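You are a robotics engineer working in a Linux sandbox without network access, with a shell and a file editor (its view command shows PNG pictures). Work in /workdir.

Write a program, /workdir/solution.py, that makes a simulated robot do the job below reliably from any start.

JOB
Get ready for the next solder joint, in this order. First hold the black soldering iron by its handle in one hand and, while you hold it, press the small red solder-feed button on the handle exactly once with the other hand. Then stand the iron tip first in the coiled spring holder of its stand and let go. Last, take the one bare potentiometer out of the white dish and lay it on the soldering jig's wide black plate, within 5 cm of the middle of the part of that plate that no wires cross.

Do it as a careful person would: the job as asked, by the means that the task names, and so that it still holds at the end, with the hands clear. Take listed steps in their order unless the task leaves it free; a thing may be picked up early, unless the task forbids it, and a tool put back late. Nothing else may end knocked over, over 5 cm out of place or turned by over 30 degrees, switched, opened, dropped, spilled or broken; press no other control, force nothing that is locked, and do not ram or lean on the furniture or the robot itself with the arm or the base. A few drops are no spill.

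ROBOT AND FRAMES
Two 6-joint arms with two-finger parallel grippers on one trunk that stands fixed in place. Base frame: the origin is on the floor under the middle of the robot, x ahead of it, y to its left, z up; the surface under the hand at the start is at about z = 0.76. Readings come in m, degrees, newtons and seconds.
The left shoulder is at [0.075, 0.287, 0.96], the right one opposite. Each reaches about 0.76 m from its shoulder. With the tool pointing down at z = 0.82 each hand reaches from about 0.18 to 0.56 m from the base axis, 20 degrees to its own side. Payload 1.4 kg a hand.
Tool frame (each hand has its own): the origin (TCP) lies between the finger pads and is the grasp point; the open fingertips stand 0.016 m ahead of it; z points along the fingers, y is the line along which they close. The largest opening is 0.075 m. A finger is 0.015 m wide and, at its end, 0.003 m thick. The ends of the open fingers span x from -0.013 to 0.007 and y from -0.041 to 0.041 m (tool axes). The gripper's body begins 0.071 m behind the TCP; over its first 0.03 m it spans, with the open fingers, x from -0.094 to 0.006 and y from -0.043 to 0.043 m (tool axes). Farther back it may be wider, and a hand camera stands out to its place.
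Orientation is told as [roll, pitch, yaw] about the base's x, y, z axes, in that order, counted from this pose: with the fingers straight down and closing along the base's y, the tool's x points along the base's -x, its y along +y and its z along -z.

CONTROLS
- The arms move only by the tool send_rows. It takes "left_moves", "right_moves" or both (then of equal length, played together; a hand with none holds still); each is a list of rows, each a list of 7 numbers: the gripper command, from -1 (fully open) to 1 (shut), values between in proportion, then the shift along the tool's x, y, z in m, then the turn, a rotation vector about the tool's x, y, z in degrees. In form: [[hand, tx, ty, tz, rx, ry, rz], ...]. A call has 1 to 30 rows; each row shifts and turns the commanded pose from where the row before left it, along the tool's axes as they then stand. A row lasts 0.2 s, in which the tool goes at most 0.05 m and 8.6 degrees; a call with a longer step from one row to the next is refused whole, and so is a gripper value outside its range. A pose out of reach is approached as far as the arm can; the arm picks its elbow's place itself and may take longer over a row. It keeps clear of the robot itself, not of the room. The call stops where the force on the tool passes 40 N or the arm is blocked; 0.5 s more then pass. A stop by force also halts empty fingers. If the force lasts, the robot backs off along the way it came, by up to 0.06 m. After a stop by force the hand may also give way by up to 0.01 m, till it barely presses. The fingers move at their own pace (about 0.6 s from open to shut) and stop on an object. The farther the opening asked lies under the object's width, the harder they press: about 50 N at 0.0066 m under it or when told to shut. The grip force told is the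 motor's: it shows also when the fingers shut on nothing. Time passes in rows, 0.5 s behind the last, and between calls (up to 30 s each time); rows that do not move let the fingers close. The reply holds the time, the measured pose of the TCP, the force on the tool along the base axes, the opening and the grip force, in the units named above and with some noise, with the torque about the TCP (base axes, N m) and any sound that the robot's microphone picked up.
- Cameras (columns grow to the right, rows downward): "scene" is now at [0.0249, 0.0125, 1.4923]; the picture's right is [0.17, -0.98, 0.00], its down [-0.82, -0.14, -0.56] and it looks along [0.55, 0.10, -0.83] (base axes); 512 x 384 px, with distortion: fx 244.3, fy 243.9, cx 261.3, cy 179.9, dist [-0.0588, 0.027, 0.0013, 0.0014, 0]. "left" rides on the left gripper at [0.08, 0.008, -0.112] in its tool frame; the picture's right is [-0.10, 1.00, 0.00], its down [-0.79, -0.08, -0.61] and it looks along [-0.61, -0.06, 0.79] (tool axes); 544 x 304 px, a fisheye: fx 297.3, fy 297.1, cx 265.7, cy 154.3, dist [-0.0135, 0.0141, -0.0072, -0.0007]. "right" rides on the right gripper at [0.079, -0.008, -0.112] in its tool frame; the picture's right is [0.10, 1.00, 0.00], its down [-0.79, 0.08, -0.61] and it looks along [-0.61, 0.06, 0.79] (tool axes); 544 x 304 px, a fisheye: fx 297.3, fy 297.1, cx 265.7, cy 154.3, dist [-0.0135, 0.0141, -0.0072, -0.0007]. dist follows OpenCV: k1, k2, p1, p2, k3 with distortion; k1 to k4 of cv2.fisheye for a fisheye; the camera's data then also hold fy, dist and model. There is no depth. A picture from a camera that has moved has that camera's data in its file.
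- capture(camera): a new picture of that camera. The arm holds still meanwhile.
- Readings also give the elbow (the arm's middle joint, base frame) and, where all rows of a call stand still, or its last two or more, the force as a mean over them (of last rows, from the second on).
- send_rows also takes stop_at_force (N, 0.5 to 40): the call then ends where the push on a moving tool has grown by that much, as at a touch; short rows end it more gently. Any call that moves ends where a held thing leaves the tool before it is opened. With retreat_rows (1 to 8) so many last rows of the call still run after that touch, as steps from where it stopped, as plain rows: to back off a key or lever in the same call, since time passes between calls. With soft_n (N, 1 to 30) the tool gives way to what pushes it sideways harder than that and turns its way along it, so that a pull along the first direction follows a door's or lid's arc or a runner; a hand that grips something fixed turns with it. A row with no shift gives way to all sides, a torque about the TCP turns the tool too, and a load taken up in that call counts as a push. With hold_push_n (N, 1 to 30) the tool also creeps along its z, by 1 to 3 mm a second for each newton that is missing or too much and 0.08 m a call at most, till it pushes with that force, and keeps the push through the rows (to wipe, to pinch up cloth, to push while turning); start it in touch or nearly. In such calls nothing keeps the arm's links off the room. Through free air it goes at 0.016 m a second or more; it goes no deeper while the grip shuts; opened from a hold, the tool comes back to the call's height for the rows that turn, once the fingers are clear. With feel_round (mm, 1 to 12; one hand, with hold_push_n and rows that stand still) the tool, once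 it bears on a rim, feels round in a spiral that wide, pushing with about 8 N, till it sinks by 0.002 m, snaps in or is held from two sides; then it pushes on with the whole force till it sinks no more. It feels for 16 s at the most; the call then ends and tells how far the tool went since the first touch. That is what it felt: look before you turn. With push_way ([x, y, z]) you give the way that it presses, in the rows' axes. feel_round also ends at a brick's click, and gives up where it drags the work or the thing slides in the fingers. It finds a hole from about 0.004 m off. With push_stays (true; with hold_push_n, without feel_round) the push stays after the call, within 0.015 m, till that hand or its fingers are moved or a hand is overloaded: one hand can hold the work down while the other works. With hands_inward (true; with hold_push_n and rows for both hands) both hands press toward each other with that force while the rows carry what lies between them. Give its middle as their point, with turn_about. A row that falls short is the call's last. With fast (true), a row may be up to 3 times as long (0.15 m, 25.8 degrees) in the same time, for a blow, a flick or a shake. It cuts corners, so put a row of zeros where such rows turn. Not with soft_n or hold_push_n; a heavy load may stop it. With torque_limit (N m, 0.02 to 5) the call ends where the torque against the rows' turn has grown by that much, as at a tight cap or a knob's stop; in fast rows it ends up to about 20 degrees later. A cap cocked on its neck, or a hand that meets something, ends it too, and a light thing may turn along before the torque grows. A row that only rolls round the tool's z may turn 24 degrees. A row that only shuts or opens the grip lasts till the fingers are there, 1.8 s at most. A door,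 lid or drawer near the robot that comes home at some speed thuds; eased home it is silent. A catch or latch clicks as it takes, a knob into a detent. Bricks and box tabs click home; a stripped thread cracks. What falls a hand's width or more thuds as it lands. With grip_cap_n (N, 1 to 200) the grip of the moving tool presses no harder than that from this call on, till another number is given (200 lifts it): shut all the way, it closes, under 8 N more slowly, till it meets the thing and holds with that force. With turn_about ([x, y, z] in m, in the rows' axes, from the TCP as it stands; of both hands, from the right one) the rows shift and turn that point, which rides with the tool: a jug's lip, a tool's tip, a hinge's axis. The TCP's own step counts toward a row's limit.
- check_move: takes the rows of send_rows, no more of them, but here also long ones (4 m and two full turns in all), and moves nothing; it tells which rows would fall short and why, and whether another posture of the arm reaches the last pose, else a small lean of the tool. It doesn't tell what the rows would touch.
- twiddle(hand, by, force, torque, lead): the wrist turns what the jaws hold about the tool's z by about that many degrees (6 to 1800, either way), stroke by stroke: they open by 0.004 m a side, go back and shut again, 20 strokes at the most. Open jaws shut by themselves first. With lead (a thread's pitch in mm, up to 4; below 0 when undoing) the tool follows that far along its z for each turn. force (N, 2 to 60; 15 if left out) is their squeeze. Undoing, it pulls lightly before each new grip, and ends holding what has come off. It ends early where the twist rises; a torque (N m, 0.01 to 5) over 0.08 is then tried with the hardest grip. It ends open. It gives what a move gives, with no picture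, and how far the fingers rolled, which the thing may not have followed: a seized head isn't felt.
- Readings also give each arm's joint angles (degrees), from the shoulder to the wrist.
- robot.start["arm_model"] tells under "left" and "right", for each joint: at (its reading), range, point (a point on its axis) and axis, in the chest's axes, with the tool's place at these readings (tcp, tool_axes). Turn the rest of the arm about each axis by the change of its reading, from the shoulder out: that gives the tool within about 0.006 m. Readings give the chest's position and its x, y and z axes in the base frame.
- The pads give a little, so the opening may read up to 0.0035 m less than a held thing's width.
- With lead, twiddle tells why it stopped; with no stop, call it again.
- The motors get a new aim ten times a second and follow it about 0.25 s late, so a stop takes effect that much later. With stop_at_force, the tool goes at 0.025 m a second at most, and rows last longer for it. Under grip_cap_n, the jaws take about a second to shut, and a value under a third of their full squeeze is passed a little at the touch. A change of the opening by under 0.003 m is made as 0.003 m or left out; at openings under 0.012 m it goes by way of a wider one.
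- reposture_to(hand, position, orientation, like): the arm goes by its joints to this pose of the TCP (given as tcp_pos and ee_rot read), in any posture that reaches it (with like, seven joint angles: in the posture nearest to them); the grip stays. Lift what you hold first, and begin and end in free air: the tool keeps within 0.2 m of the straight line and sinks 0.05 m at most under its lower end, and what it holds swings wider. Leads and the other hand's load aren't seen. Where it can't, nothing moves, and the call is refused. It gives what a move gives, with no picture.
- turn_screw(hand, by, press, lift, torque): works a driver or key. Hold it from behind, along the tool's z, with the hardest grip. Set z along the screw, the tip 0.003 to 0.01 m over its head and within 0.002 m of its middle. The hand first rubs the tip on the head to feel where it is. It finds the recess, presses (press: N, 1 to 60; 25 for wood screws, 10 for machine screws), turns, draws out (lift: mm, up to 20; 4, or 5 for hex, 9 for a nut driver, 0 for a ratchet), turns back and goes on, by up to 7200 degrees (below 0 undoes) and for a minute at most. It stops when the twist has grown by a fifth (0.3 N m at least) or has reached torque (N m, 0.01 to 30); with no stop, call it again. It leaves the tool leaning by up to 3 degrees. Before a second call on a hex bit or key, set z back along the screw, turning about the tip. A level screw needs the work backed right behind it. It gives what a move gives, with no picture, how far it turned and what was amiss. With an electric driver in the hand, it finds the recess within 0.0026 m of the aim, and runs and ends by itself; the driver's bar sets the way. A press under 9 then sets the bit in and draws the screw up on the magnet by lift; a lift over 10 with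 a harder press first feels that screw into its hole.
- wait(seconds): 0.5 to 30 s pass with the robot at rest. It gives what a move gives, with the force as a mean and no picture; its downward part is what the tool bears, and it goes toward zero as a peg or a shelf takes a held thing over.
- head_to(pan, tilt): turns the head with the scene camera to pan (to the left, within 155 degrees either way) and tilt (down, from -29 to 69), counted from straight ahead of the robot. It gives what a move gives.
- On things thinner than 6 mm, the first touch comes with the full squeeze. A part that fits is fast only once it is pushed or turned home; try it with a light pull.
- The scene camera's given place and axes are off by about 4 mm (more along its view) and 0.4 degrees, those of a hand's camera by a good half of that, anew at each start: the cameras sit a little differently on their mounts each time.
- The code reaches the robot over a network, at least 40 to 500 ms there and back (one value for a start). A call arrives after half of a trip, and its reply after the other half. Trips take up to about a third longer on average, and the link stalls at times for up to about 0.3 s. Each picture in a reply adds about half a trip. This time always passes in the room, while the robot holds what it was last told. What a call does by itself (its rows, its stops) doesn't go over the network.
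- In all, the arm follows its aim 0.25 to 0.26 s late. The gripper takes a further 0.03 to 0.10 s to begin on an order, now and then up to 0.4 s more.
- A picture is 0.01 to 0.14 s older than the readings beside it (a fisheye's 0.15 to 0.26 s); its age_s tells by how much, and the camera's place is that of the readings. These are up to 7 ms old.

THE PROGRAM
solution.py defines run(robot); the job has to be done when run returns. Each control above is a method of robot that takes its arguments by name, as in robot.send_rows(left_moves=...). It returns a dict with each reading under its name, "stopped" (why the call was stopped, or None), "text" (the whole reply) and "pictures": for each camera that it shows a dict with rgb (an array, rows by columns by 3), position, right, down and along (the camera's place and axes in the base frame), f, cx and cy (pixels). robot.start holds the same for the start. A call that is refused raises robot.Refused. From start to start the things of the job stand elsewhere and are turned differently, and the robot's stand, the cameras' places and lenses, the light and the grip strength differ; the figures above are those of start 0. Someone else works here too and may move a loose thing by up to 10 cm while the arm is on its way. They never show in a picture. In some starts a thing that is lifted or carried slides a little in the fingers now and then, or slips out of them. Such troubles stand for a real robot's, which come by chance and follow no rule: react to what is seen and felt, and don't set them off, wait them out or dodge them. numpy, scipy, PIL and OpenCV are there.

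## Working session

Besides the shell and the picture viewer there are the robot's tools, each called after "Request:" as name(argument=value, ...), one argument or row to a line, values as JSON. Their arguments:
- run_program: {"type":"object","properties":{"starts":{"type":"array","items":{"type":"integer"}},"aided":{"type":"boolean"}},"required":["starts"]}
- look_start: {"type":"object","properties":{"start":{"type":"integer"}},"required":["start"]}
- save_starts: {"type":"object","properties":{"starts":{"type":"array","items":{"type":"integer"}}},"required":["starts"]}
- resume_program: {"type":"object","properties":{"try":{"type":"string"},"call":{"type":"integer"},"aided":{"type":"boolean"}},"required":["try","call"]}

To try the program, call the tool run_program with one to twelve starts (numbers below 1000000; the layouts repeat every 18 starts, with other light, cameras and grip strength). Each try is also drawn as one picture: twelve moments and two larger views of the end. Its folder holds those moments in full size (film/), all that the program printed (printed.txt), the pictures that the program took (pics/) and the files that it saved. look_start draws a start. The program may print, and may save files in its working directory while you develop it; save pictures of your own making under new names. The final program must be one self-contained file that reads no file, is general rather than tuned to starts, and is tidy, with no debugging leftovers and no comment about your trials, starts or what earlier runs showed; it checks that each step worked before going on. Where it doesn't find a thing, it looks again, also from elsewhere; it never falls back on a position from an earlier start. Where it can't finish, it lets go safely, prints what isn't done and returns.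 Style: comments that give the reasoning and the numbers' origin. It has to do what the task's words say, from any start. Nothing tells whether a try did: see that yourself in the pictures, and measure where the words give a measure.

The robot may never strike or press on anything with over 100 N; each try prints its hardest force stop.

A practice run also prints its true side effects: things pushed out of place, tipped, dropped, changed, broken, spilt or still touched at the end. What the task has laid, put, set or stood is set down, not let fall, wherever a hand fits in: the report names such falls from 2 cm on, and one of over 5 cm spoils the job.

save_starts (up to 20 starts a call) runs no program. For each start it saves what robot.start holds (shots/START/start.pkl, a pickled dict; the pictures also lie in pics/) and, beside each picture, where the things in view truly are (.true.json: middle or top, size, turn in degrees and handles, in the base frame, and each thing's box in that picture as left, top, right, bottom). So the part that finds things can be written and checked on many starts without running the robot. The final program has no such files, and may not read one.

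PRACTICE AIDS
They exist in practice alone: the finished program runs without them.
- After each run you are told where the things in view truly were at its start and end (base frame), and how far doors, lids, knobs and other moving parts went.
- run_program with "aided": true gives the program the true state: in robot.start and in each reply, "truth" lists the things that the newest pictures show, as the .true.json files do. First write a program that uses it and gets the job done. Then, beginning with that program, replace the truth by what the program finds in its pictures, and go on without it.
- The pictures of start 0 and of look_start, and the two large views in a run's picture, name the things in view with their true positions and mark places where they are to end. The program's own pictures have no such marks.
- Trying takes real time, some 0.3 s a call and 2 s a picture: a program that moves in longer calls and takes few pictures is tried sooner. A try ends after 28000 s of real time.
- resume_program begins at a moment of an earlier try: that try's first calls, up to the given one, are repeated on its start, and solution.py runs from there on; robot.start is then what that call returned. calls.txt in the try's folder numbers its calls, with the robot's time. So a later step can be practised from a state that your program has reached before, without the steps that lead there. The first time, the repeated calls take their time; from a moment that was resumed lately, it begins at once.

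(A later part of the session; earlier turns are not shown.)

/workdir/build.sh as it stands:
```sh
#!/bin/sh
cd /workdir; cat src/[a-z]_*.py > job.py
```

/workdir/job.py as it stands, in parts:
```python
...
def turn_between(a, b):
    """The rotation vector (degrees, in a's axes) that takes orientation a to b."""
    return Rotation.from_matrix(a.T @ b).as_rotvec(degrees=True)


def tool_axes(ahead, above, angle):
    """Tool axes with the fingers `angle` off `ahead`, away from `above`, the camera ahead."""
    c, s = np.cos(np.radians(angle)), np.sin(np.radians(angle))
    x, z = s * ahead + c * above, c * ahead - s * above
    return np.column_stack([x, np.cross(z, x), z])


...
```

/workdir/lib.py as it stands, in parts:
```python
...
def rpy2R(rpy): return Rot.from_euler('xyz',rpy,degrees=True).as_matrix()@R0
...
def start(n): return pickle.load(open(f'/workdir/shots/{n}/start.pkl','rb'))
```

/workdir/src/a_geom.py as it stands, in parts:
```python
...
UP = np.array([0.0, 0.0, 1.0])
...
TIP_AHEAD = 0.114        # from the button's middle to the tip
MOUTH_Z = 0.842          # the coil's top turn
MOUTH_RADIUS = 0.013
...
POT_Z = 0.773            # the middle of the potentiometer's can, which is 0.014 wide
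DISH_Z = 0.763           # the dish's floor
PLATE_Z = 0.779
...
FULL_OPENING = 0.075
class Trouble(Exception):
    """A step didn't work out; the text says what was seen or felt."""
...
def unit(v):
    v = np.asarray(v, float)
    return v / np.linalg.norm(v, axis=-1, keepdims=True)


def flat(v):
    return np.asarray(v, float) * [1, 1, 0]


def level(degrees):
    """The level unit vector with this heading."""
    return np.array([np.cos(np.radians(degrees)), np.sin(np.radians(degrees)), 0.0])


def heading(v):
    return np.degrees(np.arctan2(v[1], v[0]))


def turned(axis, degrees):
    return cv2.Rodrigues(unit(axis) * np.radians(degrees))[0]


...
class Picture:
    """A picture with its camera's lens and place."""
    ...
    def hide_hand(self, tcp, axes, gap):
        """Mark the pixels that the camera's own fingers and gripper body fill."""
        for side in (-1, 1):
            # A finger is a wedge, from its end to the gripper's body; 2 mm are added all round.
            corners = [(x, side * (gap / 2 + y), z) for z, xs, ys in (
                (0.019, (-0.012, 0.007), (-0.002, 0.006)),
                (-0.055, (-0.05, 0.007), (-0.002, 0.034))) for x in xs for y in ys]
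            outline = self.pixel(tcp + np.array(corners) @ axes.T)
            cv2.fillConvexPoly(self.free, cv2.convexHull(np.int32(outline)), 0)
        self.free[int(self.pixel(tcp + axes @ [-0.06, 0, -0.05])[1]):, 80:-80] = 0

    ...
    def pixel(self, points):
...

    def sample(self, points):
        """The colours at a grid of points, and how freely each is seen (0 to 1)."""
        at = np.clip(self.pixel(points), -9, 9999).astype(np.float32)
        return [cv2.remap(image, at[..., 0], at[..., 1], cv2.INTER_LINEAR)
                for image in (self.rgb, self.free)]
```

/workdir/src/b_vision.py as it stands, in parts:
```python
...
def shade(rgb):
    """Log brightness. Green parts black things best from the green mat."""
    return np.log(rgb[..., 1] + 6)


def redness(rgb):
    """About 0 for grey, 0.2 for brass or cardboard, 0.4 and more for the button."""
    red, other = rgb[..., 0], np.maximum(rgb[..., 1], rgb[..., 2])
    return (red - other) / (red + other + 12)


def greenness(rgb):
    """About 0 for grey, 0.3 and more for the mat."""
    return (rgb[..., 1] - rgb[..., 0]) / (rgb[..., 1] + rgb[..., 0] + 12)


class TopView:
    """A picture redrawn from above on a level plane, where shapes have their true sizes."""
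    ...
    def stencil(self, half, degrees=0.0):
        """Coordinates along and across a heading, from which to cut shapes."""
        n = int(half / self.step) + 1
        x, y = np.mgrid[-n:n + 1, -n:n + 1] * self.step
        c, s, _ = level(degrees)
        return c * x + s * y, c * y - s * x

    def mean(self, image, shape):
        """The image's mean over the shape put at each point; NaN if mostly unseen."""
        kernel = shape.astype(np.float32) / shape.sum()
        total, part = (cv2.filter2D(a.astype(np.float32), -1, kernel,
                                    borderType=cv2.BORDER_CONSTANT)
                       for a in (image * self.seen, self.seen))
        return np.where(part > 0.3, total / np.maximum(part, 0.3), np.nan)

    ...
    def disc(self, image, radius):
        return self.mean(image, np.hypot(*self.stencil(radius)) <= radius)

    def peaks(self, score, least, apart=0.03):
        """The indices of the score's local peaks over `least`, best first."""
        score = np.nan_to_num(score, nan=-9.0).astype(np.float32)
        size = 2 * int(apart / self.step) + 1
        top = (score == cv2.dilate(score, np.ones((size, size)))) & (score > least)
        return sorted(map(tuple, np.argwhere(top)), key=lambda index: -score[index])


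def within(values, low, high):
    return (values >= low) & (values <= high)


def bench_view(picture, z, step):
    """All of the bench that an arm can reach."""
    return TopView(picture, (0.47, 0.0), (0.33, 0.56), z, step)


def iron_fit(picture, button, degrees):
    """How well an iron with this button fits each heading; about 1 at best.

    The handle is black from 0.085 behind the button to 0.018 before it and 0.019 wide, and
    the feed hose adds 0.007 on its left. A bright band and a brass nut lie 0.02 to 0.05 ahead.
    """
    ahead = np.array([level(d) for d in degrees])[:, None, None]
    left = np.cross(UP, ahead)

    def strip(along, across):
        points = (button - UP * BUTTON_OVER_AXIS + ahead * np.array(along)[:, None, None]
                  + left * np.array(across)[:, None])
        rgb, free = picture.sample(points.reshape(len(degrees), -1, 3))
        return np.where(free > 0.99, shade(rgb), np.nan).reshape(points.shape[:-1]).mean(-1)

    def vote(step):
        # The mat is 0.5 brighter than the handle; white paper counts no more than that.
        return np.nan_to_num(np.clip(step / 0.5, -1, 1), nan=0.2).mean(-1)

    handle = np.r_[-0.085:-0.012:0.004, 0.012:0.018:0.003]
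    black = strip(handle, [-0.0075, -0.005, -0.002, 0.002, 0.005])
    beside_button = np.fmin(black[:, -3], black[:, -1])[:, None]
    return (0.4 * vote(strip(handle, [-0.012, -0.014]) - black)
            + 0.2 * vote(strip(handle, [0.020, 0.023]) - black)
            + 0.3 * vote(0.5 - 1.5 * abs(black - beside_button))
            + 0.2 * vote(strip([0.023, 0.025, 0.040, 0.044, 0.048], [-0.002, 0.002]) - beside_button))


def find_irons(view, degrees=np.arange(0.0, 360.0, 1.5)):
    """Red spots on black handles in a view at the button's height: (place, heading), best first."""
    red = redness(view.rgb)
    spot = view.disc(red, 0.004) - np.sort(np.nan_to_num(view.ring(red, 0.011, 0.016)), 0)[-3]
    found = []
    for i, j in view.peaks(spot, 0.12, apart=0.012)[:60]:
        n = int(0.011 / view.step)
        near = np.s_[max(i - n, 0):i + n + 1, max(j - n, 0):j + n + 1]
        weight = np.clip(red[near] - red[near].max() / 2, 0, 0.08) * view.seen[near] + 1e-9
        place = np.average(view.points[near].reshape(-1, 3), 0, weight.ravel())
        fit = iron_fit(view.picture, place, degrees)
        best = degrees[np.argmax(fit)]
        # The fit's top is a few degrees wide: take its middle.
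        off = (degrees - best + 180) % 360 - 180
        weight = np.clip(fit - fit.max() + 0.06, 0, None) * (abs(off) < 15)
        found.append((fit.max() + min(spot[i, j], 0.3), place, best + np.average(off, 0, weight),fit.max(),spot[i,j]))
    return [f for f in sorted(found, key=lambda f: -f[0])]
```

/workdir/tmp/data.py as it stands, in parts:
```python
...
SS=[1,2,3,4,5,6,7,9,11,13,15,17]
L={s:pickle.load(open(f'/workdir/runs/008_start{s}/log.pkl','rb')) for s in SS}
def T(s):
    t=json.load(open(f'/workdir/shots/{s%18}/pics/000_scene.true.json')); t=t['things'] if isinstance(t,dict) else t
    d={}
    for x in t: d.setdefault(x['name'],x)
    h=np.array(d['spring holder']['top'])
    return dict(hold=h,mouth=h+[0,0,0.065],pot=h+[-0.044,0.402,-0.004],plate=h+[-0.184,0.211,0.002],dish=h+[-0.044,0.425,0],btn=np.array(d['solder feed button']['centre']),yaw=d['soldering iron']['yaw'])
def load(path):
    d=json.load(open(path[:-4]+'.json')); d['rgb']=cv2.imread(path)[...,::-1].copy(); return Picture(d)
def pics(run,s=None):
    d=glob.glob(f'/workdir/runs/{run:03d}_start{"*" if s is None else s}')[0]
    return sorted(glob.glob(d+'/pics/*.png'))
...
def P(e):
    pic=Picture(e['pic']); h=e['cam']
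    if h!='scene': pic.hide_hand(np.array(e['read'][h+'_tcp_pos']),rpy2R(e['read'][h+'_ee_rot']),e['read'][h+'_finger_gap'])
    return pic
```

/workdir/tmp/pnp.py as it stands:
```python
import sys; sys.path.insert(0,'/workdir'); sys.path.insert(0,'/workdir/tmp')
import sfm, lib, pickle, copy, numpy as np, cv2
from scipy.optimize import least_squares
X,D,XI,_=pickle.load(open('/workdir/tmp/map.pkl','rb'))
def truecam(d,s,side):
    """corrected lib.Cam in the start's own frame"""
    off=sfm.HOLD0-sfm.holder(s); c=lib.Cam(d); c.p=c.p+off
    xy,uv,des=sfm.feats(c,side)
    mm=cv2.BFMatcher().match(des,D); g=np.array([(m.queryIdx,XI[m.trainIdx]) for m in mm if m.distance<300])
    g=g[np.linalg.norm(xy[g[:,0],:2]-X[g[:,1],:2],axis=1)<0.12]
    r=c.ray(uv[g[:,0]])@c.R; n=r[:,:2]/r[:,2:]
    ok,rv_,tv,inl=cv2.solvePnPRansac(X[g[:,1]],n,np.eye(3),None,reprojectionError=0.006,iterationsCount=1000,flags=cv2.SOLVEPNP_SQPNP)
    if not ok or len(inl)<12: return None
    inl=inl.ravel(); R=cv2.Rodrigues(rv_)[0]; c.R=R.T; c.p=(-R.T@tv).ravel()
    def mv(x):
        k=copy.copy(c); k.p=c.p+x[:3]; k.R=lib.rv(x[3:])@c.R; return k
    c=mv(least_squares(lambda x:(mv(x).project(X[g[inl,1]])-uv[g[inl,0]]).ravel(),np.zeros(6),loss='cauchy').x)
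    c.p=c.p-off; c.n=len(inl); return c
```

View /workdir/tmp/a.png

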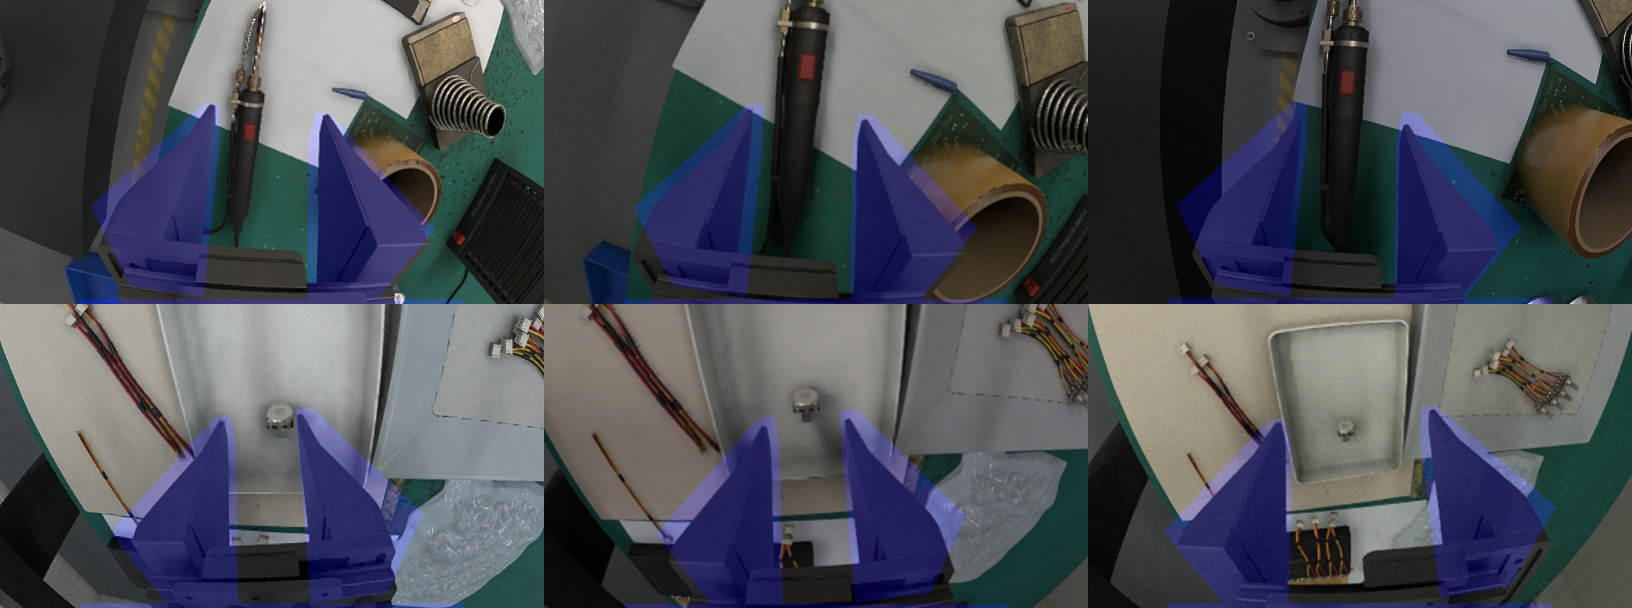

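```bash
cd /workdir; python3 - <<'E'
s=open('src/a_geom.py').read()
s=s.replace("[-0.06, 0, -0.05])[1]):","[0, 0, -0.055])[1]):")
open('src/a_geom.py','w').write(s)
s=open('src/b_vision.py').read()
s=s.replace('''    return (red - other) / (red + other + 12)''','''    return np.maximum(red - other, 0) / (red + other + 12)''')
s=s.replace('''    def strip(along, across):''','''    def strip(along, across, measure=shade):''').replace("free > 0.99, shade(rgb), np.nan","free > 0.99, measure(rgb), np.nan")
s=s.replace('''    return (0.4 * vote(strip''','''    return (-0.5 * vote(np.maximum(strip(handle, [0.0], greenness) - 0.12, 0) * 3)
            + 0.4 * vote(strip''')
s=s.replace("view.peaks(spot, 0.12, apart","view.peaks(spot, 0.07, apart")
s+='''

def find_mouths(view):
    """Very black discs with a lighter rim all round, in a view at the mouth's height."""
    brightness = shade(view.rgb)
    rim = np.sort(view.ring(brightness, 0.014, 0.020), 0)[:3].mean(0)
    score = rim - view.disc(brightness, 0.009)
    return [(score[i], view.points[i]) for i in view.peaks(score, 0.5)]


def find_dish(picture):
    """The weighing dish: a pale, even floor in a rim of 0.148 by 0.105. Its middle and heading."""
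    view = bench_view(picture, DISH_Z + 0.008, 0.003)
    brightness = shade(view.rgb)
    slope = [cv2.Sobel(brightness, -1, *order) / 8 for order in ((0, 1), (1, 0))]
    rough = np.minimum(np.hypot(*slope), 0.06)
    pale = brightness - np.percentile(brightness, 95)
    scores = []
    for degrees in range(0, 180, 6):
        u, v = view.stencil(0.1, degrees)
        c, s, _ = level(degrees)
        along, across = (np.minimum(abs(a * slope[0] + b * slope[1]), 0.06)
                         for a, b in ((c, s), (-s, c)))
        sides = [view.mean(along, (abs(u - end) < 0.006) & (abs(v) < 0.04)) for end in (-0.071, 0.071)]
        sides += [view.mean(across, (abs(v - end) < 0.006) & (abs(u) < 0.06)) for end in (-0.05, 0.05)]
        floor = (abs(u) < 0.056) & (abs(v) < 0.034)
        score = (np.min(sides, 0) + np.mean(sides, 0)) / 2 - view.mean(rough, floor)
        scores.append(np.where(view.mean(pale, floor) > -0.35, score, np.nan))
    scores = np.nan_to_num(scores, nan=-1)
    return [(scores.max(0)[i], view.points[i], 6.0 * scores.argmax(0)[i]) for i in view.peaks(scores.max(0), 0.0)]


def find_specks(view):
    brightness = shade(view.rgb)
    ring = view.ring(brightness, 0.017, 0.023)
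    score = np.sort(ring, 0)[:3].mean(0) - view.disc(brightness, 0.008)
    return [(score[i], view.points[i]) for i in view.peaks(score, 0.05, 0.015)]


def find_plate(picture):
    """The middle of the wire-free part of the jig's plate, and the plate's heading."""
    view = bench_view(picture, PLATE_Z, 0.003)
    brightness = shade(view.rgb)
    dark = (brightness < np.percentile(brightness, 95) - 0.55) & (greenness(view.rgb) < 0.15)
    amber = np.clip((view.rgb[..., 0] - view.rgb[..., 2]) / (view.rgb.sum(-1) + 18) / 0.2, 0, 1)
    scores = []
    for degrees in range(0, 360, 5):
        u, v = view.stencil(0.15, degrees)
        long = abs(u) < 0.09
        scores.append(view.mean(dark, long & (abs(v) < 0.044))
                      - 0.5 * view.mean(dark, long & within(abs(v), 0.048, 0.06))
                      - 0.3 * view.mean(dark, within(abs(u), 0.097, 0.11) & (abs(v) < 0.044))
                      + 0.7 * view.mean(amber, long & within(v, 0.072, 0.105)))
    scores = np.nan_to_num(scores, nan=-1)
    out = []
    for index in view.peaks(scores.max(0), 0.3):
        middle, ahead = view.points[index], level(5.0 * scores.argmax(0)[index])
        along = np.arange(-0.093, 0.094, 0.002)
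        strip = middle + along[:, None, None] * ahead + np.arange(-0.036, 0.037, 0.003)[:, None] * np.cross(UP, ahead)
        wired = redness(picture.sample(strip)[0]).mean(1)
        wired = wired > np.percentile(wired, 30) + 0.04
        ends = np.r_[along[0], along[wired], along[-1]]
        k = np.argmax(np.diff(ends))
        out.append((scores.max(0)[index], middle + ahead * ends[k:k + 2].mean(), heading(ahead), np.diff(ends)[k]))
    return out
'''
open('src/b_vision.py','w').write(s)
E
./build.sh; cat > tmp/t3.py <<'E'
from data import *
import time
def fm(f,t): return ' | '.join(f"{a[3]:.2f} {a[4]:.2f} {np.round((a[1]-t['btn'])[:2]*1000)} {(a[2]-t['yaw']+180)%360-180:.1f}" for a in f[:2])
def fd(f,p,n=2): return ' | '.join(f"{a[0]:.3f} {np.round((a[1]-p)[:2]*1000)} "+' '.join(f'{x:.3g}' for x in a[2:]) for a in f[:n])
for s in SS:
    pic=P(L[s][0]); t=T(s)
    print(s,'head',fm(find_irons(bench_view(pic,0.784,0.002)),t),end=' ')
    for i in (1,3):
        print('  look' if i==1 else '  hover',fm(find_irons(TopView(P(L[s][i]),t['btn'],0.2,0.784,0.001)),t),end='')
    print()
for s in SS:
    pic=P(L[s][0]); t=T(s); t0=time.time()
    print(s,'dish',fd(find_dish(pic),t['dish']),' pot',fd(find_specks(TopView(pic,t['dish'],0.07,POT_Z,0.001)),t['pot']),' plate',fd(find_plate(pic),t['plate']),f'{time.time()-t0:.1f}s')
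E
cd tmp; python3 t3.py
```

```text
1 head 0.89 0.30 [5. 1.] 0.9 | 0.85 0.15 [279. 814.] -88.6   look 0.93 0.39 [-10.   7.] -2.9 | 0.63 0.07 [-25.  88.] -1.2  hover 0.77 0.32 [ 3. 10.] -1.7 | 0.44 0.08 [160. -58.] -123.4
2 head 1.00 0.26 [-1. -6.] 2.0 | 1.00 0.15 [284. 791.] -57.7   look 0.87 0.40 [2. 1.] -1.4 | 0.49 0.09 [191.  -4.] -14.0  hover 0.92 0.36 [ 3. -9.] -0.7 | 0.41 0.08 [146. -72.] 64.9
3 head 0.95 0.39 [316. 822.] -107.5 | 0.99 0.09 [221. 812.] 71.3   look 0.93 0.40 [ 8. -0.] 0.2 | 0.50 0.09 [160. 195.] -6.6  hover 0.88 0.36 [ 3. -8.] 2.6 | 0.32 0.08 [189. -37.] -127.6
4 head 0.92 0.24 [ 3. -5.] 2.4 | 0.95 0.09 [-26. 773.] 68.0   look 1.01 0.41 [-6.  2.] -0.1 | 0.69 0.07 [-34.  79.] 1.0  hover 0.85 0.35 [-4.  1.] 2.0 | 0.39 0.07 [191.   1.] -119.8
5 head 0.98 0.41 [304. 808.] -98.1 | 0.98 0.23 [-1.  5.] 1.3   look 0.92 0.42 [-5.  5.] 1.4 | 0.47 0.08 [128. 194.] -3.2  hover 0.74 0.35 [-1.  4.] 3.1 | 0.41 0.11 [188. -58.] -120.9
6 head 0.98 0.23 [-3.  8.] 2.6 | 0.93 0.13 [299. 825.] -59.2   look 0.85 0.39 [2. 2.] 1.7 | 0.27 0.09 [151. -49.] 118.8  hover 0.88 0.35 [ 2. -3.] 3.4 | 0.44 0.13 [195. -63.] -87.7
7 head 0.93 0.24 [-2.  6.] 0.6 | 0.57 0.35 [332. -73.] 159.0   look 0.97 0.38 [-4.  6.] -1.1 | 0.40 0.07 [107. 173.] 5.9  hover 0.81 0.33 [-3.  1.] 2.0 | 0.28 0.10 [145. -58.] 107.3
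9 head 0.94 0.25 [2. 3.] 2.9 | 0.91 0.27 [275. 808.] -74.3   look 0.78 0.40 [6. 5.] 11.9 | 0.29 0.13 [118. -14.] 45.4  hover 0.79 0.35 [-10.   4.] 11.8 | 0.32 0.11 [133. -40.] 166.6
11 head 0.94 0.28 [1. 3.] -1.7 | 0.62 0.33 [363. -45.] 157.3   look 0.94 0.42 [-6. -2.] -2.3 | 0.70 0.08 [194.  80.] 84.3  hover 0.87 0.36 [-0. -1.] 0.0 | 0.50 0.13 [189. -57.] -121.6
13 head 0.86 0.30 [314. 800.] -86.4 | 0.87 0.27 [-6.  2.] -0.0   look 0.90 0.40 [ 3. -2.] 5.3 | 0.41 0.17 [197. 171.] 67.8  hover 0.83 0.35 [-6. -8.] 5.2 | 0.49 0.12 [196. -69.] 46.1
15 head 0.93 0.26 [5. 7.] -4.4 | 0.53 0.31 [339. -37.] 162.8   look 0.97 0.38 [2. 2.] 0.0 | 0.36 0.08 [161. -14.] 48.8  hover 0.86 0.35 [ 1. -0.] 2.2 | 0.48 0.09 [153. -43.] -117.6
17 head 1.00 0.28 [-4. -1.] 2.7 | 0.96 0.12 [291. 787.] -55.3   look 0.94 0.40 [1. 1.] 6.5 | 0.64 0.08 [35. 74.] 5.2  hover 0.88 0.35 [-3.  1.] 7.4 | 0.34 0.17 [ 191. -106.] -107.4
1 dish 0.039 [-4. -8.] 90 | 0.027 [ -91. -410.] 6  pot 0.436 [ 70. -46.]  | 0.391 [-3. -8.]   plate 1.452 [11.  2.] 175 0.128 | 1.312 [159. 624.] -75 0.06 4.7s
2 dish 0.038 [-6. -8.] 90 | 0.022 [-171. -431.] 90  pot 0.351 [62. 86.]  | 0.347 [ -2. -12.]   plate 1.426 [ 7. -4.] 175 0.124 | 1.362 [166. 622.] -80 0.066 4.5s
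3 dish 0.029 [4. 8.] 90 | 0.015 [145. -16.] 12  pot 0.377 [-70. -20.]  | 0.264 [59. 90.]   plate 1.429 [17.  9.] 175 0.124 | 0.899 [ 204. -198.] 140 0.186 4.8s
4 dish 0.036 [ -1. -10.] 90 | 0.030 [ -94. -418.] 6  pot 0.419 [ 69. -47.]  | 0.410 [ 3. -8.]   plate 1.455 [12. -0.] 175 0.124 | 0.862 [ 230. -238.] 135 0.174 4.9s
5 dish 0.030 [-9.  5.] 90 | 0.015 [-120. -415.] 24  pot 0.673 [ 70. -39.]  | 0.421 [-3.  2.]   plate 1.477 [8. 9.] 175 0.126 | 0.933 [ 182. -204.] 170 0.186 4.6s
6 dish 0.036 [-9.  4.] 90 | 0.018 [-162. -389.] 36  pot 0.635 [ 70. -42.]  | 0.376 [56. 82.]   plate 1.423 [6. 8.] 175 0.128 | 1.258 [292. 626.] 70 0.052 4.7s
7 dish 0.031 [ -94. -405.] 6 | 0.030 [-7.  3.] 90  pot 0.458 [ 70. -36.]  | 0.320 [-4.  3.]   plate 1.396 [ 8. 10.] 175 0.128 | 0.866 [ 190. -194.] 140 0.186 7.8s
9 dish 0.031 [-2.  2.] 90 | 0.022 [ -59. -412.] 0  pot 0.326 [ 70. -44.]  | 0.284 [ 0. -4.]   plate 1.451 [11.  6.] 175 0.124 | 0.972 [ 417. -285.] 175 0.186 5.0s
11 dish 0.037 [-9. -2.] 90 | 0.017 [-123. -479.] 144  pot 0.639 [ 70. -40.]  | 0.387 [-8. -3.]   plate 1.434 [7. 2.] 180 0.13 | 0.977 [ 416. -283.] 175 0.186 4.7s
13 dish 0.029 [-13.   2.] 90 | 0.017 [-127. -490.] 162  pot 0.751 [ 65. -44.]  | 0.364 [-12.  -4.]   plate 1.392 [1. 3.] 175 0.126 | 0.851 [-137.  -75.] -90 0.186 4.7s
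15 dish 0.032 [1. 6.] 84 | 0.026 [ -86. -405.] 6  pot 0.435 [70. 74.]  | 0.421 [2. 4.]   plate 1.451 [13. 10.] 175 0.128 | 0.927 [ 420. -275.] 180 0.186 5.2s
17 dish 0.038 [-9.  1.] 90 | 0.019 [-180. -422.] 84  pot 0.670 [ 70. -45.]  | 0.445 [-6. -4.]   plate 1.453 [5. 2.] 175 0.126 | 1.270 [150. 626.] -70 0.052 5.1s
```

```bash
cd /workdir
cat > tmp/t4.py <<'E'
from data import *
for s in SS:
    t=T(s); tt=level(t['yaw']); g=t['btn']-0.032*tt; g[2]=0.776
    r=L[s][1]['read']; r2=L[s][3]['read']
    R=tool_axes(tt,UP,72)
    print(s,'look',(r['right_tcp_pos']-(g+UP*0.12+tt*0.07))*1000,'hover',(r2['right_tcp_pos']-(g+UP*0.04))*1000,turn_between(R,rpy2R(r2['right_ee_rot'])).round(1),'J3',r2['right_joint angles'][3],'| pot',(r2['left_tcp_pos']-(t['pot']+UP*0.04))*1000,r2['left_joint angles'][3])
import lib
st=lib.start(0); print(st['arm_model']['left']['range'],st['arm_model']['right']['range']); print(st['arm_model']['left']['point'],st['arm_model']['left']['tcp'])
E
cd tmp; python3 t4.py
```

```text
1 look [ 1.401 -0.77   2.5  ] hover [ 0.947  0.101 -1.3  ] [ 0.1 -0.2 -0.1] J3 128.2 | pot [-0.  -0.6 -2.3] 97.5
2 look [ 1.144 -2.815  0.9  ] hover [-1.184  0.833 -1.7  ] [ 0.5 -0.1  0.1] J3 140.9 | pot [ 1.8 -0.1 -0.5] 80.9
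3 look [-0.065 -3.933  2.2  ] hover [ 0.513 -0.63  -1.2  ] [-0.   0.1  0.1] J3 109.5 | pot [-0.6 -0.3 -1.5] 66.8
4 look [-2.403 -0.708  3.3  ] hover [0.455 0.97  0.2  ] [-0.2  0.2  0. ] J3 89.4 | pot [ 7.3 -0.7  0.7] 30.8
5 look [-0.565 -1.205  3.9  ] hover [ 2.718 -0.29  -0.7  ] [-0.1  0.1 -0.1] J3 82.9 | pot [ 1.9 -0.3 -2. ] 45.9
6 look [ 1.303 -3.008  0.7  ] hover [ 0.945 -0.53   0.1  ] [-0.3  0.2  0.3] J3 139.2 | pot [ 1.4 -0.9  0.5] 81.1
7 look [-2.199 -2.57  -1.9  ] hover [ 0.747  0.101 -0.1  ] [-0.4 -0.   0.2] J3 98.8 | pot [ -4.7  -1.1 -10.1] 41.0
9 look [ 3.949 -3.407  4.8  ] hover [-4.468  1.522 -2.9  ] [0.7 0.1 0.1] J3 119.0 | pot [1.2 0.7 0.9] 66.5
11 look [2.235 0.695 4.3  ] hover [-0.782  0.21  -0.7  ] [0.1 0.  0.1] J3 132.9 | pot [-0.4  0.5 -0.6] 92.1
13 look [ 3.072 -1.792 -1.   ] hover [-2.045  0.725 -0.4  ] [ 0.3  0.5 -0.1] J3 147.5 | pot [ 0.1 -0.7 -0.8] 103.0
15 look [ 0.145 -1.232  3.3  ] hover [-1.906  1.006 -1.   ] [ 0.3  0.3 -0. ] J3 114.3 | pot [ 0.7  0.1 -1.2] 71.2
17 look [ 3.46  -4.452  2.   ] hover [1.023 1.754 1.5  ] [-0.7  0.  -0.1] J3 147.2 | pot [0.4 0.3 2.1] 80.9
[[-148.0, 173.0], [-88.0, 118.0], [0.0, 0.0], [2.0, 175.0], [-88.0, 88.0], [2.0, 178.0], [-118.0, 118.0]] [[-148.0, 173.0], [-88.0, 118.0], [0.0, 0.0], [2.0, 175.0], [-88.0, 88.0], [2.0, 178.0], [-118.0, 118.0]]
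[[0.06, 0.3, -0.0409], [0.0753, 0.2871, 0.0], [0.0753, 0.2871, 0.0], [0.1079, 0.2598, 0.2605], [0.2981, 0.1003, 0.3056], [0.3287, 0.0746, 0.2318], [0.2987, 0.1001, 0.1963]] [0.2556, 0.1001, 0.0649]
```

```bash
cd /workdir; cat > src/c_motion.py <<'E'


# ------------------------------------------------------------------------------ motion

class Arm:
    """One arm: its latest readings and its kinematics. A pose is (TCP, tool axes)."""

    JOINTS = [0, 1, 3, 4, 5, 6]    # the third of the seven readings is a dummy

    def __init__(self, rig, side):
        self.rig, self.side = rig, side
        self.grip = -1.0
        model = rig.reading["arm_model"][side]
        chest = np.array(rig.reading["chest position"])
        self.zero, self.limits, points, directions = (
            np.array(model[key], float)[self.JOINTS] for key in ("at", "range", "point", "axis"))
        self.points, self.directions = points + chest, unit(directions)
        self.rest = (np.array(model["tcp"]) + chest,
                     Rotation.from_matrix(np.array(model["tool_axes"]).T).as_matrix())

    def _read(self, name):
        return np.array(self.rig.reading[f"{self.side}_{name}"], float)

    @property
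    def tcp(self):
        return self._read("tcp_pos")

    @property
    def axes(self):
        turn = Rotation.from_euler("xyz", self._read("ee_rot"), degrees=True)
        return turn.as_matrix() @ np.diag([-1.0, 1.0, -1.0])

    @property
    def gap(self):
        return float(self._read("finger_gap"))

    @property
    def joints(self):
        return self._read("joint angles")[self.JOINTS]

    def set_opening(self, gap):
        """The opening that the following rows ask for; 0 shuts the fingers."""
        self.grip = 1 - 2 * gap / FULL_OPENING

    def _chain(self, joints):
        turn, shift, points, directions = np.eye(3), np.zeros(3), [], []
        for point, direction, angle in zip(self.points, self.directions, joints - self.zero):
            points.append(turn @ point + shift)
            directions.append(turn @ direction)
            own = turned(direction, angle)
            turn, shift = turn @ own, shift + turn @ (point - own @ point)
        return turn @ self.rest[0] + shift, turn @ self.rest[1], np.array(points), np.array(directions)

    def pose_at(self, joints):
        return self._chain(joints)[:2]

    def solve(self, pose):
        """Elbow-up joint angles for a pose (damped least squares), or None."""
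        joints = np.array([10.0, 30.0, 90.0, 30.0, 90.0, 0.0])
        for _ in range(40):
            tcp, axes, points, directions = self._chain(joints)
            # A radian of turn weighs as 0.2 m, the hand's length.
            error = np.r_[pose[0] - tcp, 0.2 * cv2.Rodrigues(pose[1] @ axes.T)[0].ravel()]
            if np.linalg.norm(error) < 3e-4:
                return joints
            slope = np.r_[np.cross(directions, tcp - points).T, 0.2 * directions.T]
            step = np.linalg.solve(slope.T @ slope + 1e-4 * np.eye(6), slope.T @ error)
            step *= min(1.0, 0.4 / abs(step).max())
            joints = np.clip(joints + np.degrees(step), *(self.limits + [2, -2]).T)
        return None

    def strain(self, *poses):
        """0 for poses that are held at ease, more near a joint's end, infinite out of reach.

        With the elbow bent by under 60 degrees the arm hunts about its aim by up to 0.01 m.
        """
        worst = 0.0
        for pose in poses:
            joints = self.solve(pose)
            if joints is None:
                return np.inf
            spare = abs(joints[:, None] - self.limits).min()
            worst = max(worst, max(65 - joints[2], 0) / 10 + max(12 - spare, 0) / 5)
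        return worst


def easiest(options, strain):
    """The option with the least sum of its own cost and its strain; options are (cost, option)."""
    best, least = None, np.inf
    for cost, option in sorted(options, key=lambda pair: pair[0]):
        if cost >= least:
            break
        total = cost + strain(option)
        if total < least:
            best, least = option, total
    if best is None:
        raise Trouble("that place is out of reach")
    return best


class Rig:
    """The robot: moves, pictures and what it hears."""

    # Swung out to the sides and high, the arms leave the head a free view of the bench.
    PARKED = np.array([-45.0, 0.0, 100.0, 75.0, 90.0, 0.0])

    def __init__(self, robot):
        self.robot, self.reading = robot, robot.start
        self.left, self.right = Arm(self, "left"), Arm(self, "right")
        self.clicks = 0

    def _note(self, reply):
        self.reading = reply
        self.clicks += sum(line.count("click") for line in reply["text"].splitlines()
                           if "heard" in line)
        return reply["stopped"]

    def wait(self, seconds=0.5):
        self._note(self.robot.wait(seconds=seconds))

    def follow(self, paths, **options):
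        """Play a list of poses for each arm, a row a pose. Returns why it stopped, or None.

        Rows are steps from the commanded pose. Counting them from the measured pose makes up
        for the arm's standing off its command.
        """
        moves = {}
        for arm, path in paths.items():
            path = [(arm.tcp, arm.axes), *path]
            moves[f"{arm.side}_moves"] = [
                [float(v) for v in (arm.grip, *a[1].T @ (b[0] - a[0]), *turn_between(a[1], b[1]))]
                for a, b in zip(path, path[1:])]
        for first in range(0, len(path) - 1, 30):
            part = {name: rows[first:first + 30] for name, rows in moves.items()}
            stopped = self._note(self.robot.send_rows(**part, **options))
            if stopped:
                return stopped
        return None

    def _travel(self, ways, step, **options):
        """Follow each arm's way, a function from 0..1 to poses, in rows of at most `step`."""
        rows = 1
        for way in ways.values():
            marks = [way(s) for s in np.linspace(0, 1, 21)]
            for a, b in zip(marks, marks[1:]):
                # 7 degrees a row stay under the limit of 8.6.
                need = max(np.linalg.norm(b[0] - a[0]) / step,
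                           np.linalg.norm(turn_between(a[1], b[1])) / 7)
                rows = max(rows, int(np.ceil(20 * need)))
        return self.follow({arm: [way((k + 1) / rows) for k in range(rows)]
                            for arm, way in ways.items()}, **options)

    def glide(self, arm, tcp, axes=None, step=0.025, **options):
        """Go straight to a pose. Returns why it stopped, or None."""
        here, now = arm.tcp, arm.axes
        turn = turn_between(now, now if axes is None else axes)
        return self._travel({arm: lambda s: (
            here + s * (tcp - here), now @ Rotation.from_rotvec(s * turn, degrees=True).as_matrix())},
            step, **options)

    def move(self, arm, tcp, axes=None, step=0.025):
        """Glide through what should be free air."""
        stopped = self.glide(arm, tcp, axes, step)
        if stopped:
            raise Trouble(f"the {arm.side} hand was stopped: {stopped}")

    def place(self, arm, tcp, axes=None):
        """Move, and once more if friction has left the hand over 2 mm off."""
        axes = arm.axes if axes is None else axes
        self.move(arm, tcp, axes)
        if np.linalg.norm(arm.tcp - tcp) > 0.002:
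            self.move(arm, tcp, axes)

    def swing(self, goals):
        """Take arms far, joint by joint, never dipping below the lower end of the way."""
        def way_of(arm, goal):
            start, end = arm.joints, goal if isinstance(goal, np.ndarray) else arm.solve(goal)
            if end is None:
                raise Trouble(f"the {arm.side} hand can't reach that place")
            lowest = min(arm.tcp[2], arm.pose_at(end)[0][2])

            def way(s):
                tcp, axes = arm.pose_at(start + s * (end - start))
                return np.maximum(tcp, [-9, -9, lowest]), axes
            return way
        stopped = self._travel({arm: way_of(arm, goal) for arm, goal in goals.items()}, 0.035)
        if stopped:
            raise Trouble(f"the arms were stopped: {stopped}")

    def rise(self, arm, z):
        """Straight up to at least this height, as far as the arm reaches."""
        if arm.tcp[2] < z:
            self.move(arm, flat(arm.tcp) + UP * z)

    def park(self, *arms):
        away = [arm for arm in arms if abs(arm.joints - self.PARKED).max() > 10]
        for arm in away:
            self.rise(arm, 0.89)    # the fingertips then clear the coil and the tape roll
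        if away:
            self.swing({arm: self.PARKED for arm in away})

    def touch_down(self, arm, lowest, force=8):
        """Lower the hand till it bears on something or is at `lowest`; whether it bears.

        Joint friction can feign a touch, so only a second stop at the same height counts.
        """
        over, axes, before = flat(arm.tcp), arm.axes, np.inf
        for _ in range(6):
            stopped = self.glide(arm, over + UP * lowest, axes, 0.004, stop_at_force=force)
            if not stopped or before - arm.tcp[2] < 0.002:
                break
            before = arm.tcp[2]
        return bool(stopped)

    def fingers(self, arm, gap):
        """Open or shut on the spot; a single still row lasts till the fingers are there."""
        arm.set_opening(gap)
        self.follow({arm: [(arm.tcp, arm.axes)]})

    def look(self, arm=None):
        """A picture of the head or of a hand."""
        if arm is None:
            return Picture(self.robot.capture(camera="scene")["pictures"]["scene"])
        # A hand's picture is older than its pose and is far off it while the arm still creeps.
        # So it is only trusted when the one before shows the same.
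        before = None
        for _ in range(8):
            picture = Picture(self.robot.capture(camera=arm.side)["pictures"][arm.side])
            if before is not None and drift(before, picture) < 2.0:
                break
            before = picture
            self.wait()
        picture.hide_hand(arm.tcp, arm.axes, arm.gap)
        return picture
E
python3 - <<'E'
s=open('/workdir/src/b_vision.py').read()
s=s[:s.index('def find_mouths')]
s=s.replace('''best + np.average(off, 0, weight),fit.max(),spot[i,j]))
    return [f for f in sorted(found, key=lambda f: -f[0])]''','''best + np.average(off, 0, weight)))
    return [(place, degrees) for score, place, degrees in sorted(found, key=lambda f: -f[0])
            if score > 0.9]''')
s+='''def find_mouth(view):
    """The coil's mouth in a view at its height: a very black disc with a lighter rim; or None."""
    brightness = shade(view.rgb)
    rim = np.sort(view.ring(brightness, 0.014, 0.020), 0)[:3].mean(0)
    core = view.disc(brightness, 0.009)
    # It lies 1.8 and more under its rim and 2.7 under the paper; a spool's hole under 1.5.
    black = core < np.percentile(brightness[view.seen > 0], 97) - 1.9
    for index in view.peaks(np.where(black, rim - core, np.nan), 1.2)[:1]:
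        near = np.linalg.norm(view.points - view.points[index], axis=-1) < 0.016
        weight = np.clip((rim[index] + core[index]) / 2 - brightness, 0, 0.4) * near
        return view.middle(weight)
    return None


def find_dish(picture):
    """The weighing dish: a pale, even floor in a rim of 0.148 by 0.105. (middle, heading) or None."""
    view = bench_view(picture, DISH_Z + 0.008, 0.003)
    brightness = shade(view.rgb)
    slope = [cv2.Sobel(brightness, -1, *order) / 8 for order in ((0, 1), (1, 0))]
    # White on beige, the rim changes by only 0.04 a step: no edge counts for more.
    rough = np.minimum(np.hypot(*slope) / 0.04, 1)
    pale = brightness - np.percentile(brightness, 95)
    headings, scores = np.arange(0, 180, 7.5), []
    for degrees in headings:
        u, v = view.stencil(0.1, degrees)
        c, s, _ = level(degrees)
        along, across = (np.minimum(abs(a * slope[0] + b * slope[1]) / 0.04, 1)
                         for a, b in ((c, s), (-s, c)))
        sides = [view.mean(along, (abs(u - end) < 0.006) & (abs(v) < 0.04))
                 for end in (-0.071, 0.071)]
        sides += [view.mean(across, (abs(v - end) < 0.006) & (abs(u) < 0.06))
                  for end in (-0.05, 0.05)]
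        floor = (abs(u) < 0.056) & (abs(v) < 0.034)
        score = np.min(sides, 0) - view.mean(rough, floor)
        scores.append(np.where(view.mean(pale, floor) > -0.35, score, -1))
    scores = np.nan_to_num(scores, nan=-1)
    # The rim of a real dish scores 0.4 and more.
    for index in view.peaks(scores.max(0), 0.25)[:1]:
        return view.points[index], headings[scores.argmax(0)[index]]
    return None


def find_specks(view):
    """Things of a potentiometer's size on even, pale ground: their middles, best first."""
    brightness = cv2.GaussianBlur(shade(view.rgb), (0, 0), 0.0008 / view.step)
    slope = np.hypot(*np.gradient(brightness)) / view.step
    edges = np.clip((slope - 15) / 45, 0, 1) * cv2.erode(view.seen, np.ones((5, 5)))
    round_about = np.nan_to_num(view.ring(edges, 0.017, 0.023))
    score = view.disc(edges, 0.011) - np.sort(round_about, 0)[-4:].mean(0)
    found = []
    for index in view.peaks(score, 0.08, 0.015):
        near = np.linalg.norm(view.points - view.points[index], axis=-1) < 0.016
        found.append((view.middle(edges * near), score[index]))
    return found


def find_plate(picture):
    """The middle of the wire-free part of the jig's plate, or None.

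    The plate is black, 0.088 by 0.186, with the jig's amber strip beside one long edge.
    """
    view = bench_view(picture, PLATE_Z, 0.004)
    brightness = shade(view.rgb)
    dark = (brightness < np.percentile(brightness, 95) - 0.55) & (greenness(view.rgb) < 0.15)
    amber = np.clip((view.rgb[..., 0] - view.rgb[..., 2]) / (view.rgb.sum(-1) + 18) / 0.2, 0, 1)
    headings, scores = np.arange(0, 360, 7.5), []
    for degrees in headings:
        u, v = view.stencil(0.15, degrees)
        long, wide = abs(u) < 0.09, abs(v) < 0.044
        scores.append(view.mean(dark, long & wide)
                      - 0.5 * view.mean(dark, long & within(abs(v), 0.048, 0.06))
                      - 0.3 * view.mean(dark, wide & within(abs(u), 0.097, 0.11))
                      + 0.7 * view.mean(amber, long & within(v, 0.072, 0.105)))
    scores = np.nan_to_num(scores, nan=-1)
    # The jig scores about 1.4, other black things without a red or amber neighbour under 1.
    for index in view.peaks(scores.max(0), 1.1):
        middle, ahead = view.points[index], level(headings[scores.argmax(0)[index]])
        along, across = np.arange(-0.093, 0.094, 0.002), np.arange(-0.036, 0.037, 0.003)
        face = middle + along[:, None, None] * ahead + across[:, None] * np.cross(UP, ahead)
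        red = redness(picture.sample(face)[0]).mean(1)
        ends = np.r_[along[0], along[red > np.percentile(red, 30) + 0.04], along[-1]]
        longest = np.argmax(np.diff(ends))
        if np.diff(ends)[longest] > 0.085:
            return middle + ahead * ends[longest:longest + 2].mean()
    return None


def drift(before, after):
    """How many pixels the room has shifted between two pictures of a hand's camera."""
    # The top rows show the room alone, without the fingers.
    a, b = (shade(p.rgb[:100]) for p in (before, after))
    shift, peak = cv2.phaseCorrelate(*(cv2.GaussianBlur(x, (0, 0), 1.0) for x in (a, b)),
                                     cv2.createHanningWindow(a.shape[::-1], cv2.CV_32F))
    return np.hypot(*shift) if peak > 0.05 else np.inf


def red_spot(picture, expected, slack):
    """The red blob on a black handle nearest to where the button is expected, as a mask; or None."""
    rgb = cv2.GaussianBlur(picture.rgb, (0, 0), 0.8)
    # The wires are red too, but thin: the opening takes them out.
    red = ((redness(rgb) > 0.24) & (rgb[..., 1] < 1.35 * rgb[..., 2] + 6)).astype(np.uint8)
    red = cv2.morphologyEx(red, cv2.MORPH_OPEN, np.ones((3, 3)))
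    count, labels, stats, middles = cv2.connectedComponentsWithStats(red)
    off = np.linalg.norm(middles - picture.pixel(expected), axis=1)
    blobs = [k for k in range(1, count) if stats[k, cv2.CC_STAT_AREA] >= 25 and off[k] < slack]
    return labels == min(blobs, key=lambda k: off[k]) if blobs else None


def pixels_of(mask):
    return np.argwhere(mask)[:, ::-1].astype(float)


# The iron's front, as rods: from and to (m ahead of the button), radius, and how far each
# end lies to the left. They are the handle, nut, barrel, fittings and the solder's feed tube.
IRON_RODS = [(0.0, 0.034, 0.0095, 0, 0), (0.036, 0.050, 0.006, 0, 0),
             (0.050, 0.108, 0.0025, 0, 0), (0.0, 0.052, 0.003, 0.013, 0.013),
             (0.052, 0.104, 0.0015, 0.013, 0.003)]


def sight_iron(empty, picture, mouth, tip_height, left):
    """The upright iron as one camera sees it over the coil.

    The iron is what has changed since the picture `empty`. Both are redrawn on the upright
    plane through the mouth that faces the camera, and the iron's outline is laid on the change.
    Returns the plane's level axis, the iron's offset along it at the mouth's height, its lean
    (m for each m of height), the tip's height over the mouth, and the share that was matched.
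    """
    step, leans = 0.001, np.arange(-0.27, 0.271, 0.015)
    sight = mouth - picture.place
    across, away = unit(np.cross(sight, UP)), unit(flat(sight))
    steep = -sight[2] / np.linalg.norm(flat(sight))
    height, side = np.mgrid[-0.03:0.20:step, -0.07:0.0701:step]
    plane = mouth + height[..., None] * UP + side[..., None] * across
    (then, free_then), (now, free_now) = empty.sample(plane), picture.sample(plane)
    then, now = (cv2.GaussianBlur(np.log(rgb + 15), (0, 0), 0.8) for rgb in (then, now))
    # Exposure and the hand's soft shadow change whole rows alike.
    gain = np.median(now - then, axis=1, keepdims=True).astype(np.float32)
    then += cv2.blur(gain, (1, 31)).reshape(-1, 1, 3)
    # A hand's camera may have crept by a pixel, the head's has not.
    slack = np.ones((3, 3) if picture.fisheye else (1, 1))
    change = np.maximum(now - cv2.dilate(then, slack), cv2.erode(then, slack) - now).max(-1)
    change = np.clip((change - 0.05) / 0.15, 0, 1) * (np.minimum(free_then, free_now) > 0.99)
    change *= height > (MOUTH_RADIUS + 0.003) * steep    # not the coil itself

    outline = np.zeros(change.shape, np.float32)
    for start, end, radius, left_start, left_end in IRON_RODS:
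        for s in np.linspace(0, 1, 60):
            off = left * (left_start + s * (left_end - left_start))
            up = tip_height + TIP_AHEAD - (start + s * (end - start)) + off @ away * steep
            # Thin rods count more for each pixel: they say where the tip is.
            inside = np.hypot(side - off @ across, (height - up) / max(steep, 0.5)) < radius + 0.0005
            outline = np.maximum(outline, inside * np.float32(min(1.0, 0.005 / radius)))
    outline = cv2.GaussianBlur(outline, (0, 0), 1.0)
    reach, scores = 30, []
    padded = cv2.copyMakeBorder(change.astype(np.float32), *[reach] * 4, cv2.BORDER_CONSTANT)
    for lean in leans:
        shear = np.float32([[1, lean, lean * height[0, 0] / step], [0, 1, 0]])
        leaning = cv2.warpAffine(outline, shear, outline.shape[::-1])
        scores.append(cv2.matchTemplate(padded, leaning, cv2.TM_CCORR) / outline.sum())
    scores = np.array(scores)
    top = np.clip(scores - 0.93 * scores.max(), 0, None) + 1e-12
    lean, rise, offset = (np.average(grid, weights=top) for grid in np.meshgrid(
        leans, *[np.arange(-reach, reach + 1) * step] * 2, indexing="ij"))
    sight_iron.debug = (then, now, change, outline)
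    return across, offset - lean * rise, lean, tip_height + rise, scores.max()
'''
s=s.replace('''    def peaks(self''','''    def middle(self, weight):
        return np.average(self.points.reshape(-1, 3), 0, weight.ravel() + 1e-12)

    def peaks(self''')
open('/workdir/src/b_vision.py','w').write(s)
s=open('/workdir/src/a_geom.py').read()
s=s.replace('''    def sample(self, points):''','''    def anchor(self, seen_at, true_place):
        """Turn the camera's axes so that what it sees at one place comes to lie at the other."""
        seen, true = unit(seen_at - self.place), unit(true_place - self.place)
        self.axes = cv2.Rodrigues(np.cross(seen, true))[0] @ self.axes

    def sample(self, points):''')
open('/workdir/src/a_geom.py','w').write(s)
E
./build.sh; cat > tmp/t3.py <<'E'
from data import *
import time
for s in SS:
    pic=P(L[s][0]); t=T(s); t0=time.time()
    d=find_dish(pic); m=find_mouth(bench_view(pic,MOUTH_Z,0.002)); pl=find_plate(pic)
    f=lambda l,n=2:' | '.join(f"{(a-t['pot'])[:2]*1000} {b:.2f}" for a,b in l[:n])
    np.set_printoptions(precision=0)
    print(s,'dish',(d[0]-t['dish'])[:2]*1000,d[1],'mouth',(m-t['mouth'])[:2]*1000,'plate',(pl-t['plate'])[:2]*1000,'pot',f(find_specks(TopView(pic,d[0],0.1,POT_Z,0.001))),'|| look',f(find_specks(TopView(P(L[s][2]),d[0],0.1,POT_Z,0.001))),'|| hover',f(find_specks(TopView(P(L[s][4]),t['pot'],0.05,POT_Z,0.001))),f'{time.time()-t0:.1f}s')
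for s in (15,6):
    M=pickle.load(open(f'/workdir/runs/009_start{s}/log.pkl','rb')); print([round(drift(P(a),P(b)),1) for a,b in zip(M,M[1:])])
E
cd tmp; python3 t3.py
```

```text
1 dish [-4. -8.] 90.0 mouth [8. 0.] plate [10.  1.] pot [-0. -6.] 0.65 | [-97.  33.] 0.44 || look [-92.  31.] 0.61 | [-2. -4.] 0.52 || hover [-0. -0.] 0.62 | [43. -4.] 0.32 3.1s
2 dish [-6. -8.] 90.0 mouth [ 7. -9.] plate [ 8. -3.] pot [  1. -12.] 0.66 | [-101.   37.] 0.53 || look [0. 6.] 0.61 | [-99.  63.] 0.50 || hover [3. 4.] 0.55 | [ 14. -28.] 0.45 3.0s
3 dish [4. 8.] 90.0 mouth [16.  3.] plate [16.  3.] pot [ 73. 117.] 0.47 | [11.  1.] 0.44 || look [-85.  40.] 0.61 | [ 7. -7.] 0.56 || hover [ 3. -8.] 0.58 | [ 45. -10.] 0.31 2.9s
4 dish [ -1. -10.] 90.0 mouth [11. -7.] plate [10. -5.] pot [ 4. -8.] 0.81 | [-72. -33.] 0.55 || look [-91.  33.] 0.66 | [-4.  6.] 0.63 || hover [6. 5.] 0.57 | [-47.  37.] 0.27 3.1s
5 dish [-9.  5.] 90.0 mouth [7. 4.] plate [5. 7.] pot [-1.  4.] 0.72 | [-105.   54.] 0.51 || look [ 80. -63.] 0.76 | [  2. -10.] 0.59 || hover [-43. -10.] 0.50 | [  5. -10.] 0.46 3.0s
6 dish [-9.  4.] 90.0 mouth [2. 5.] plate [6. 9.] pot [-4.  0.] 0.79 | [-104.   49.] 0.50 || look [-54. -22.] 0.68 | [-97.  74.] 0.53 || hover [ 3. -9.] 0.67 | [44. 42.] 0.24 3.0s
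7 dish [-10.   3.] 90.0 mouth [7. 5.] plate [8. 5.] pot [-103.   50.] 0.52 | [1. 7.] 0.49 || look [10. -0.] 0.60 | [-81.  45.] 0.50 || hover [-1. -5.] 0.69 | [ 46. -10.] 0.37 3.1s
9 dish [-5.  2.] 90.0 mouth [9. 1.] plate [9. 3.] pot [ 2. -1.] 0.56 | [-98.  36.] 0.48 || look [ 3. -1.] 0.60 | [-99.  72.] 0.55 || hover [ 0. -2.] 0.57 | [46. -4.] 0.35 2.9s
11 dish [-9. -5.] 90.0 mouth [6. 4.] plate [7. 3.] pot [-6. -1.] 0.62 | [-102.   38.] 0.45 || look [ 8. -5.] 0.64 | [-57. -17.] 0.58 || hover [ 1. -4.] 0.61 | [46. -8.] 0.37 3.0s
13 dish [-13.  -7.] 90.0 mouth [-1.  2.] plate [1. 3.] pot [-10.  -3.] 0.68 | [-108.   43.] 0.53 || look [-9. -2.] 0.60 | [-100.   34.] 0.60 || hover [2. 2.] 0.49 | [43. -6.] 0.35 2.8s
15 dish [-5.  3.] 90.0 mouth [12.  7.] plate [13.  5.] pot [-99.  52.] 0.56 | [4. 5.] 0.53 || look [-99.  33.] 0.72 | [-8. -3.] 0.57 || hover [-3.  5.] 0.66 | [42. 39.] 0.44 2.8s
17 dish [-9.  1.] 90.0 mouth [ 3. -3.] plate [6. 5.] pot [-4. -3.] 0.71 | [ 70. -69.] 0.45 || look [-3. -1.] 0.56 | [-96.  40.] 0.51 || hover [-3.  1.] 0.55 | [45. -6.] 0.46 2.8s
[np.float64(19.5), np.float64(0.4), np.float64(34.1), np.float64(28.0), np.float64(19.1), np.float64(67.1), np.float64(18.7), inf, np.float64(32.8), np.float64(53.3), np.float64(0.1), np.float64(9.1), np.float64(34.0), np.float64(0.3)]
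[np.float64(2.1), np.float64(0.2), np.float64(15.2), np.float64(31.6), np.float64(12.3), np.float64(52.7), np.float64(26.2), inf, inf, np.float64(6.5), np.float64(0.2), inf, np.float64(0.2), np.float64(0.2)]
```

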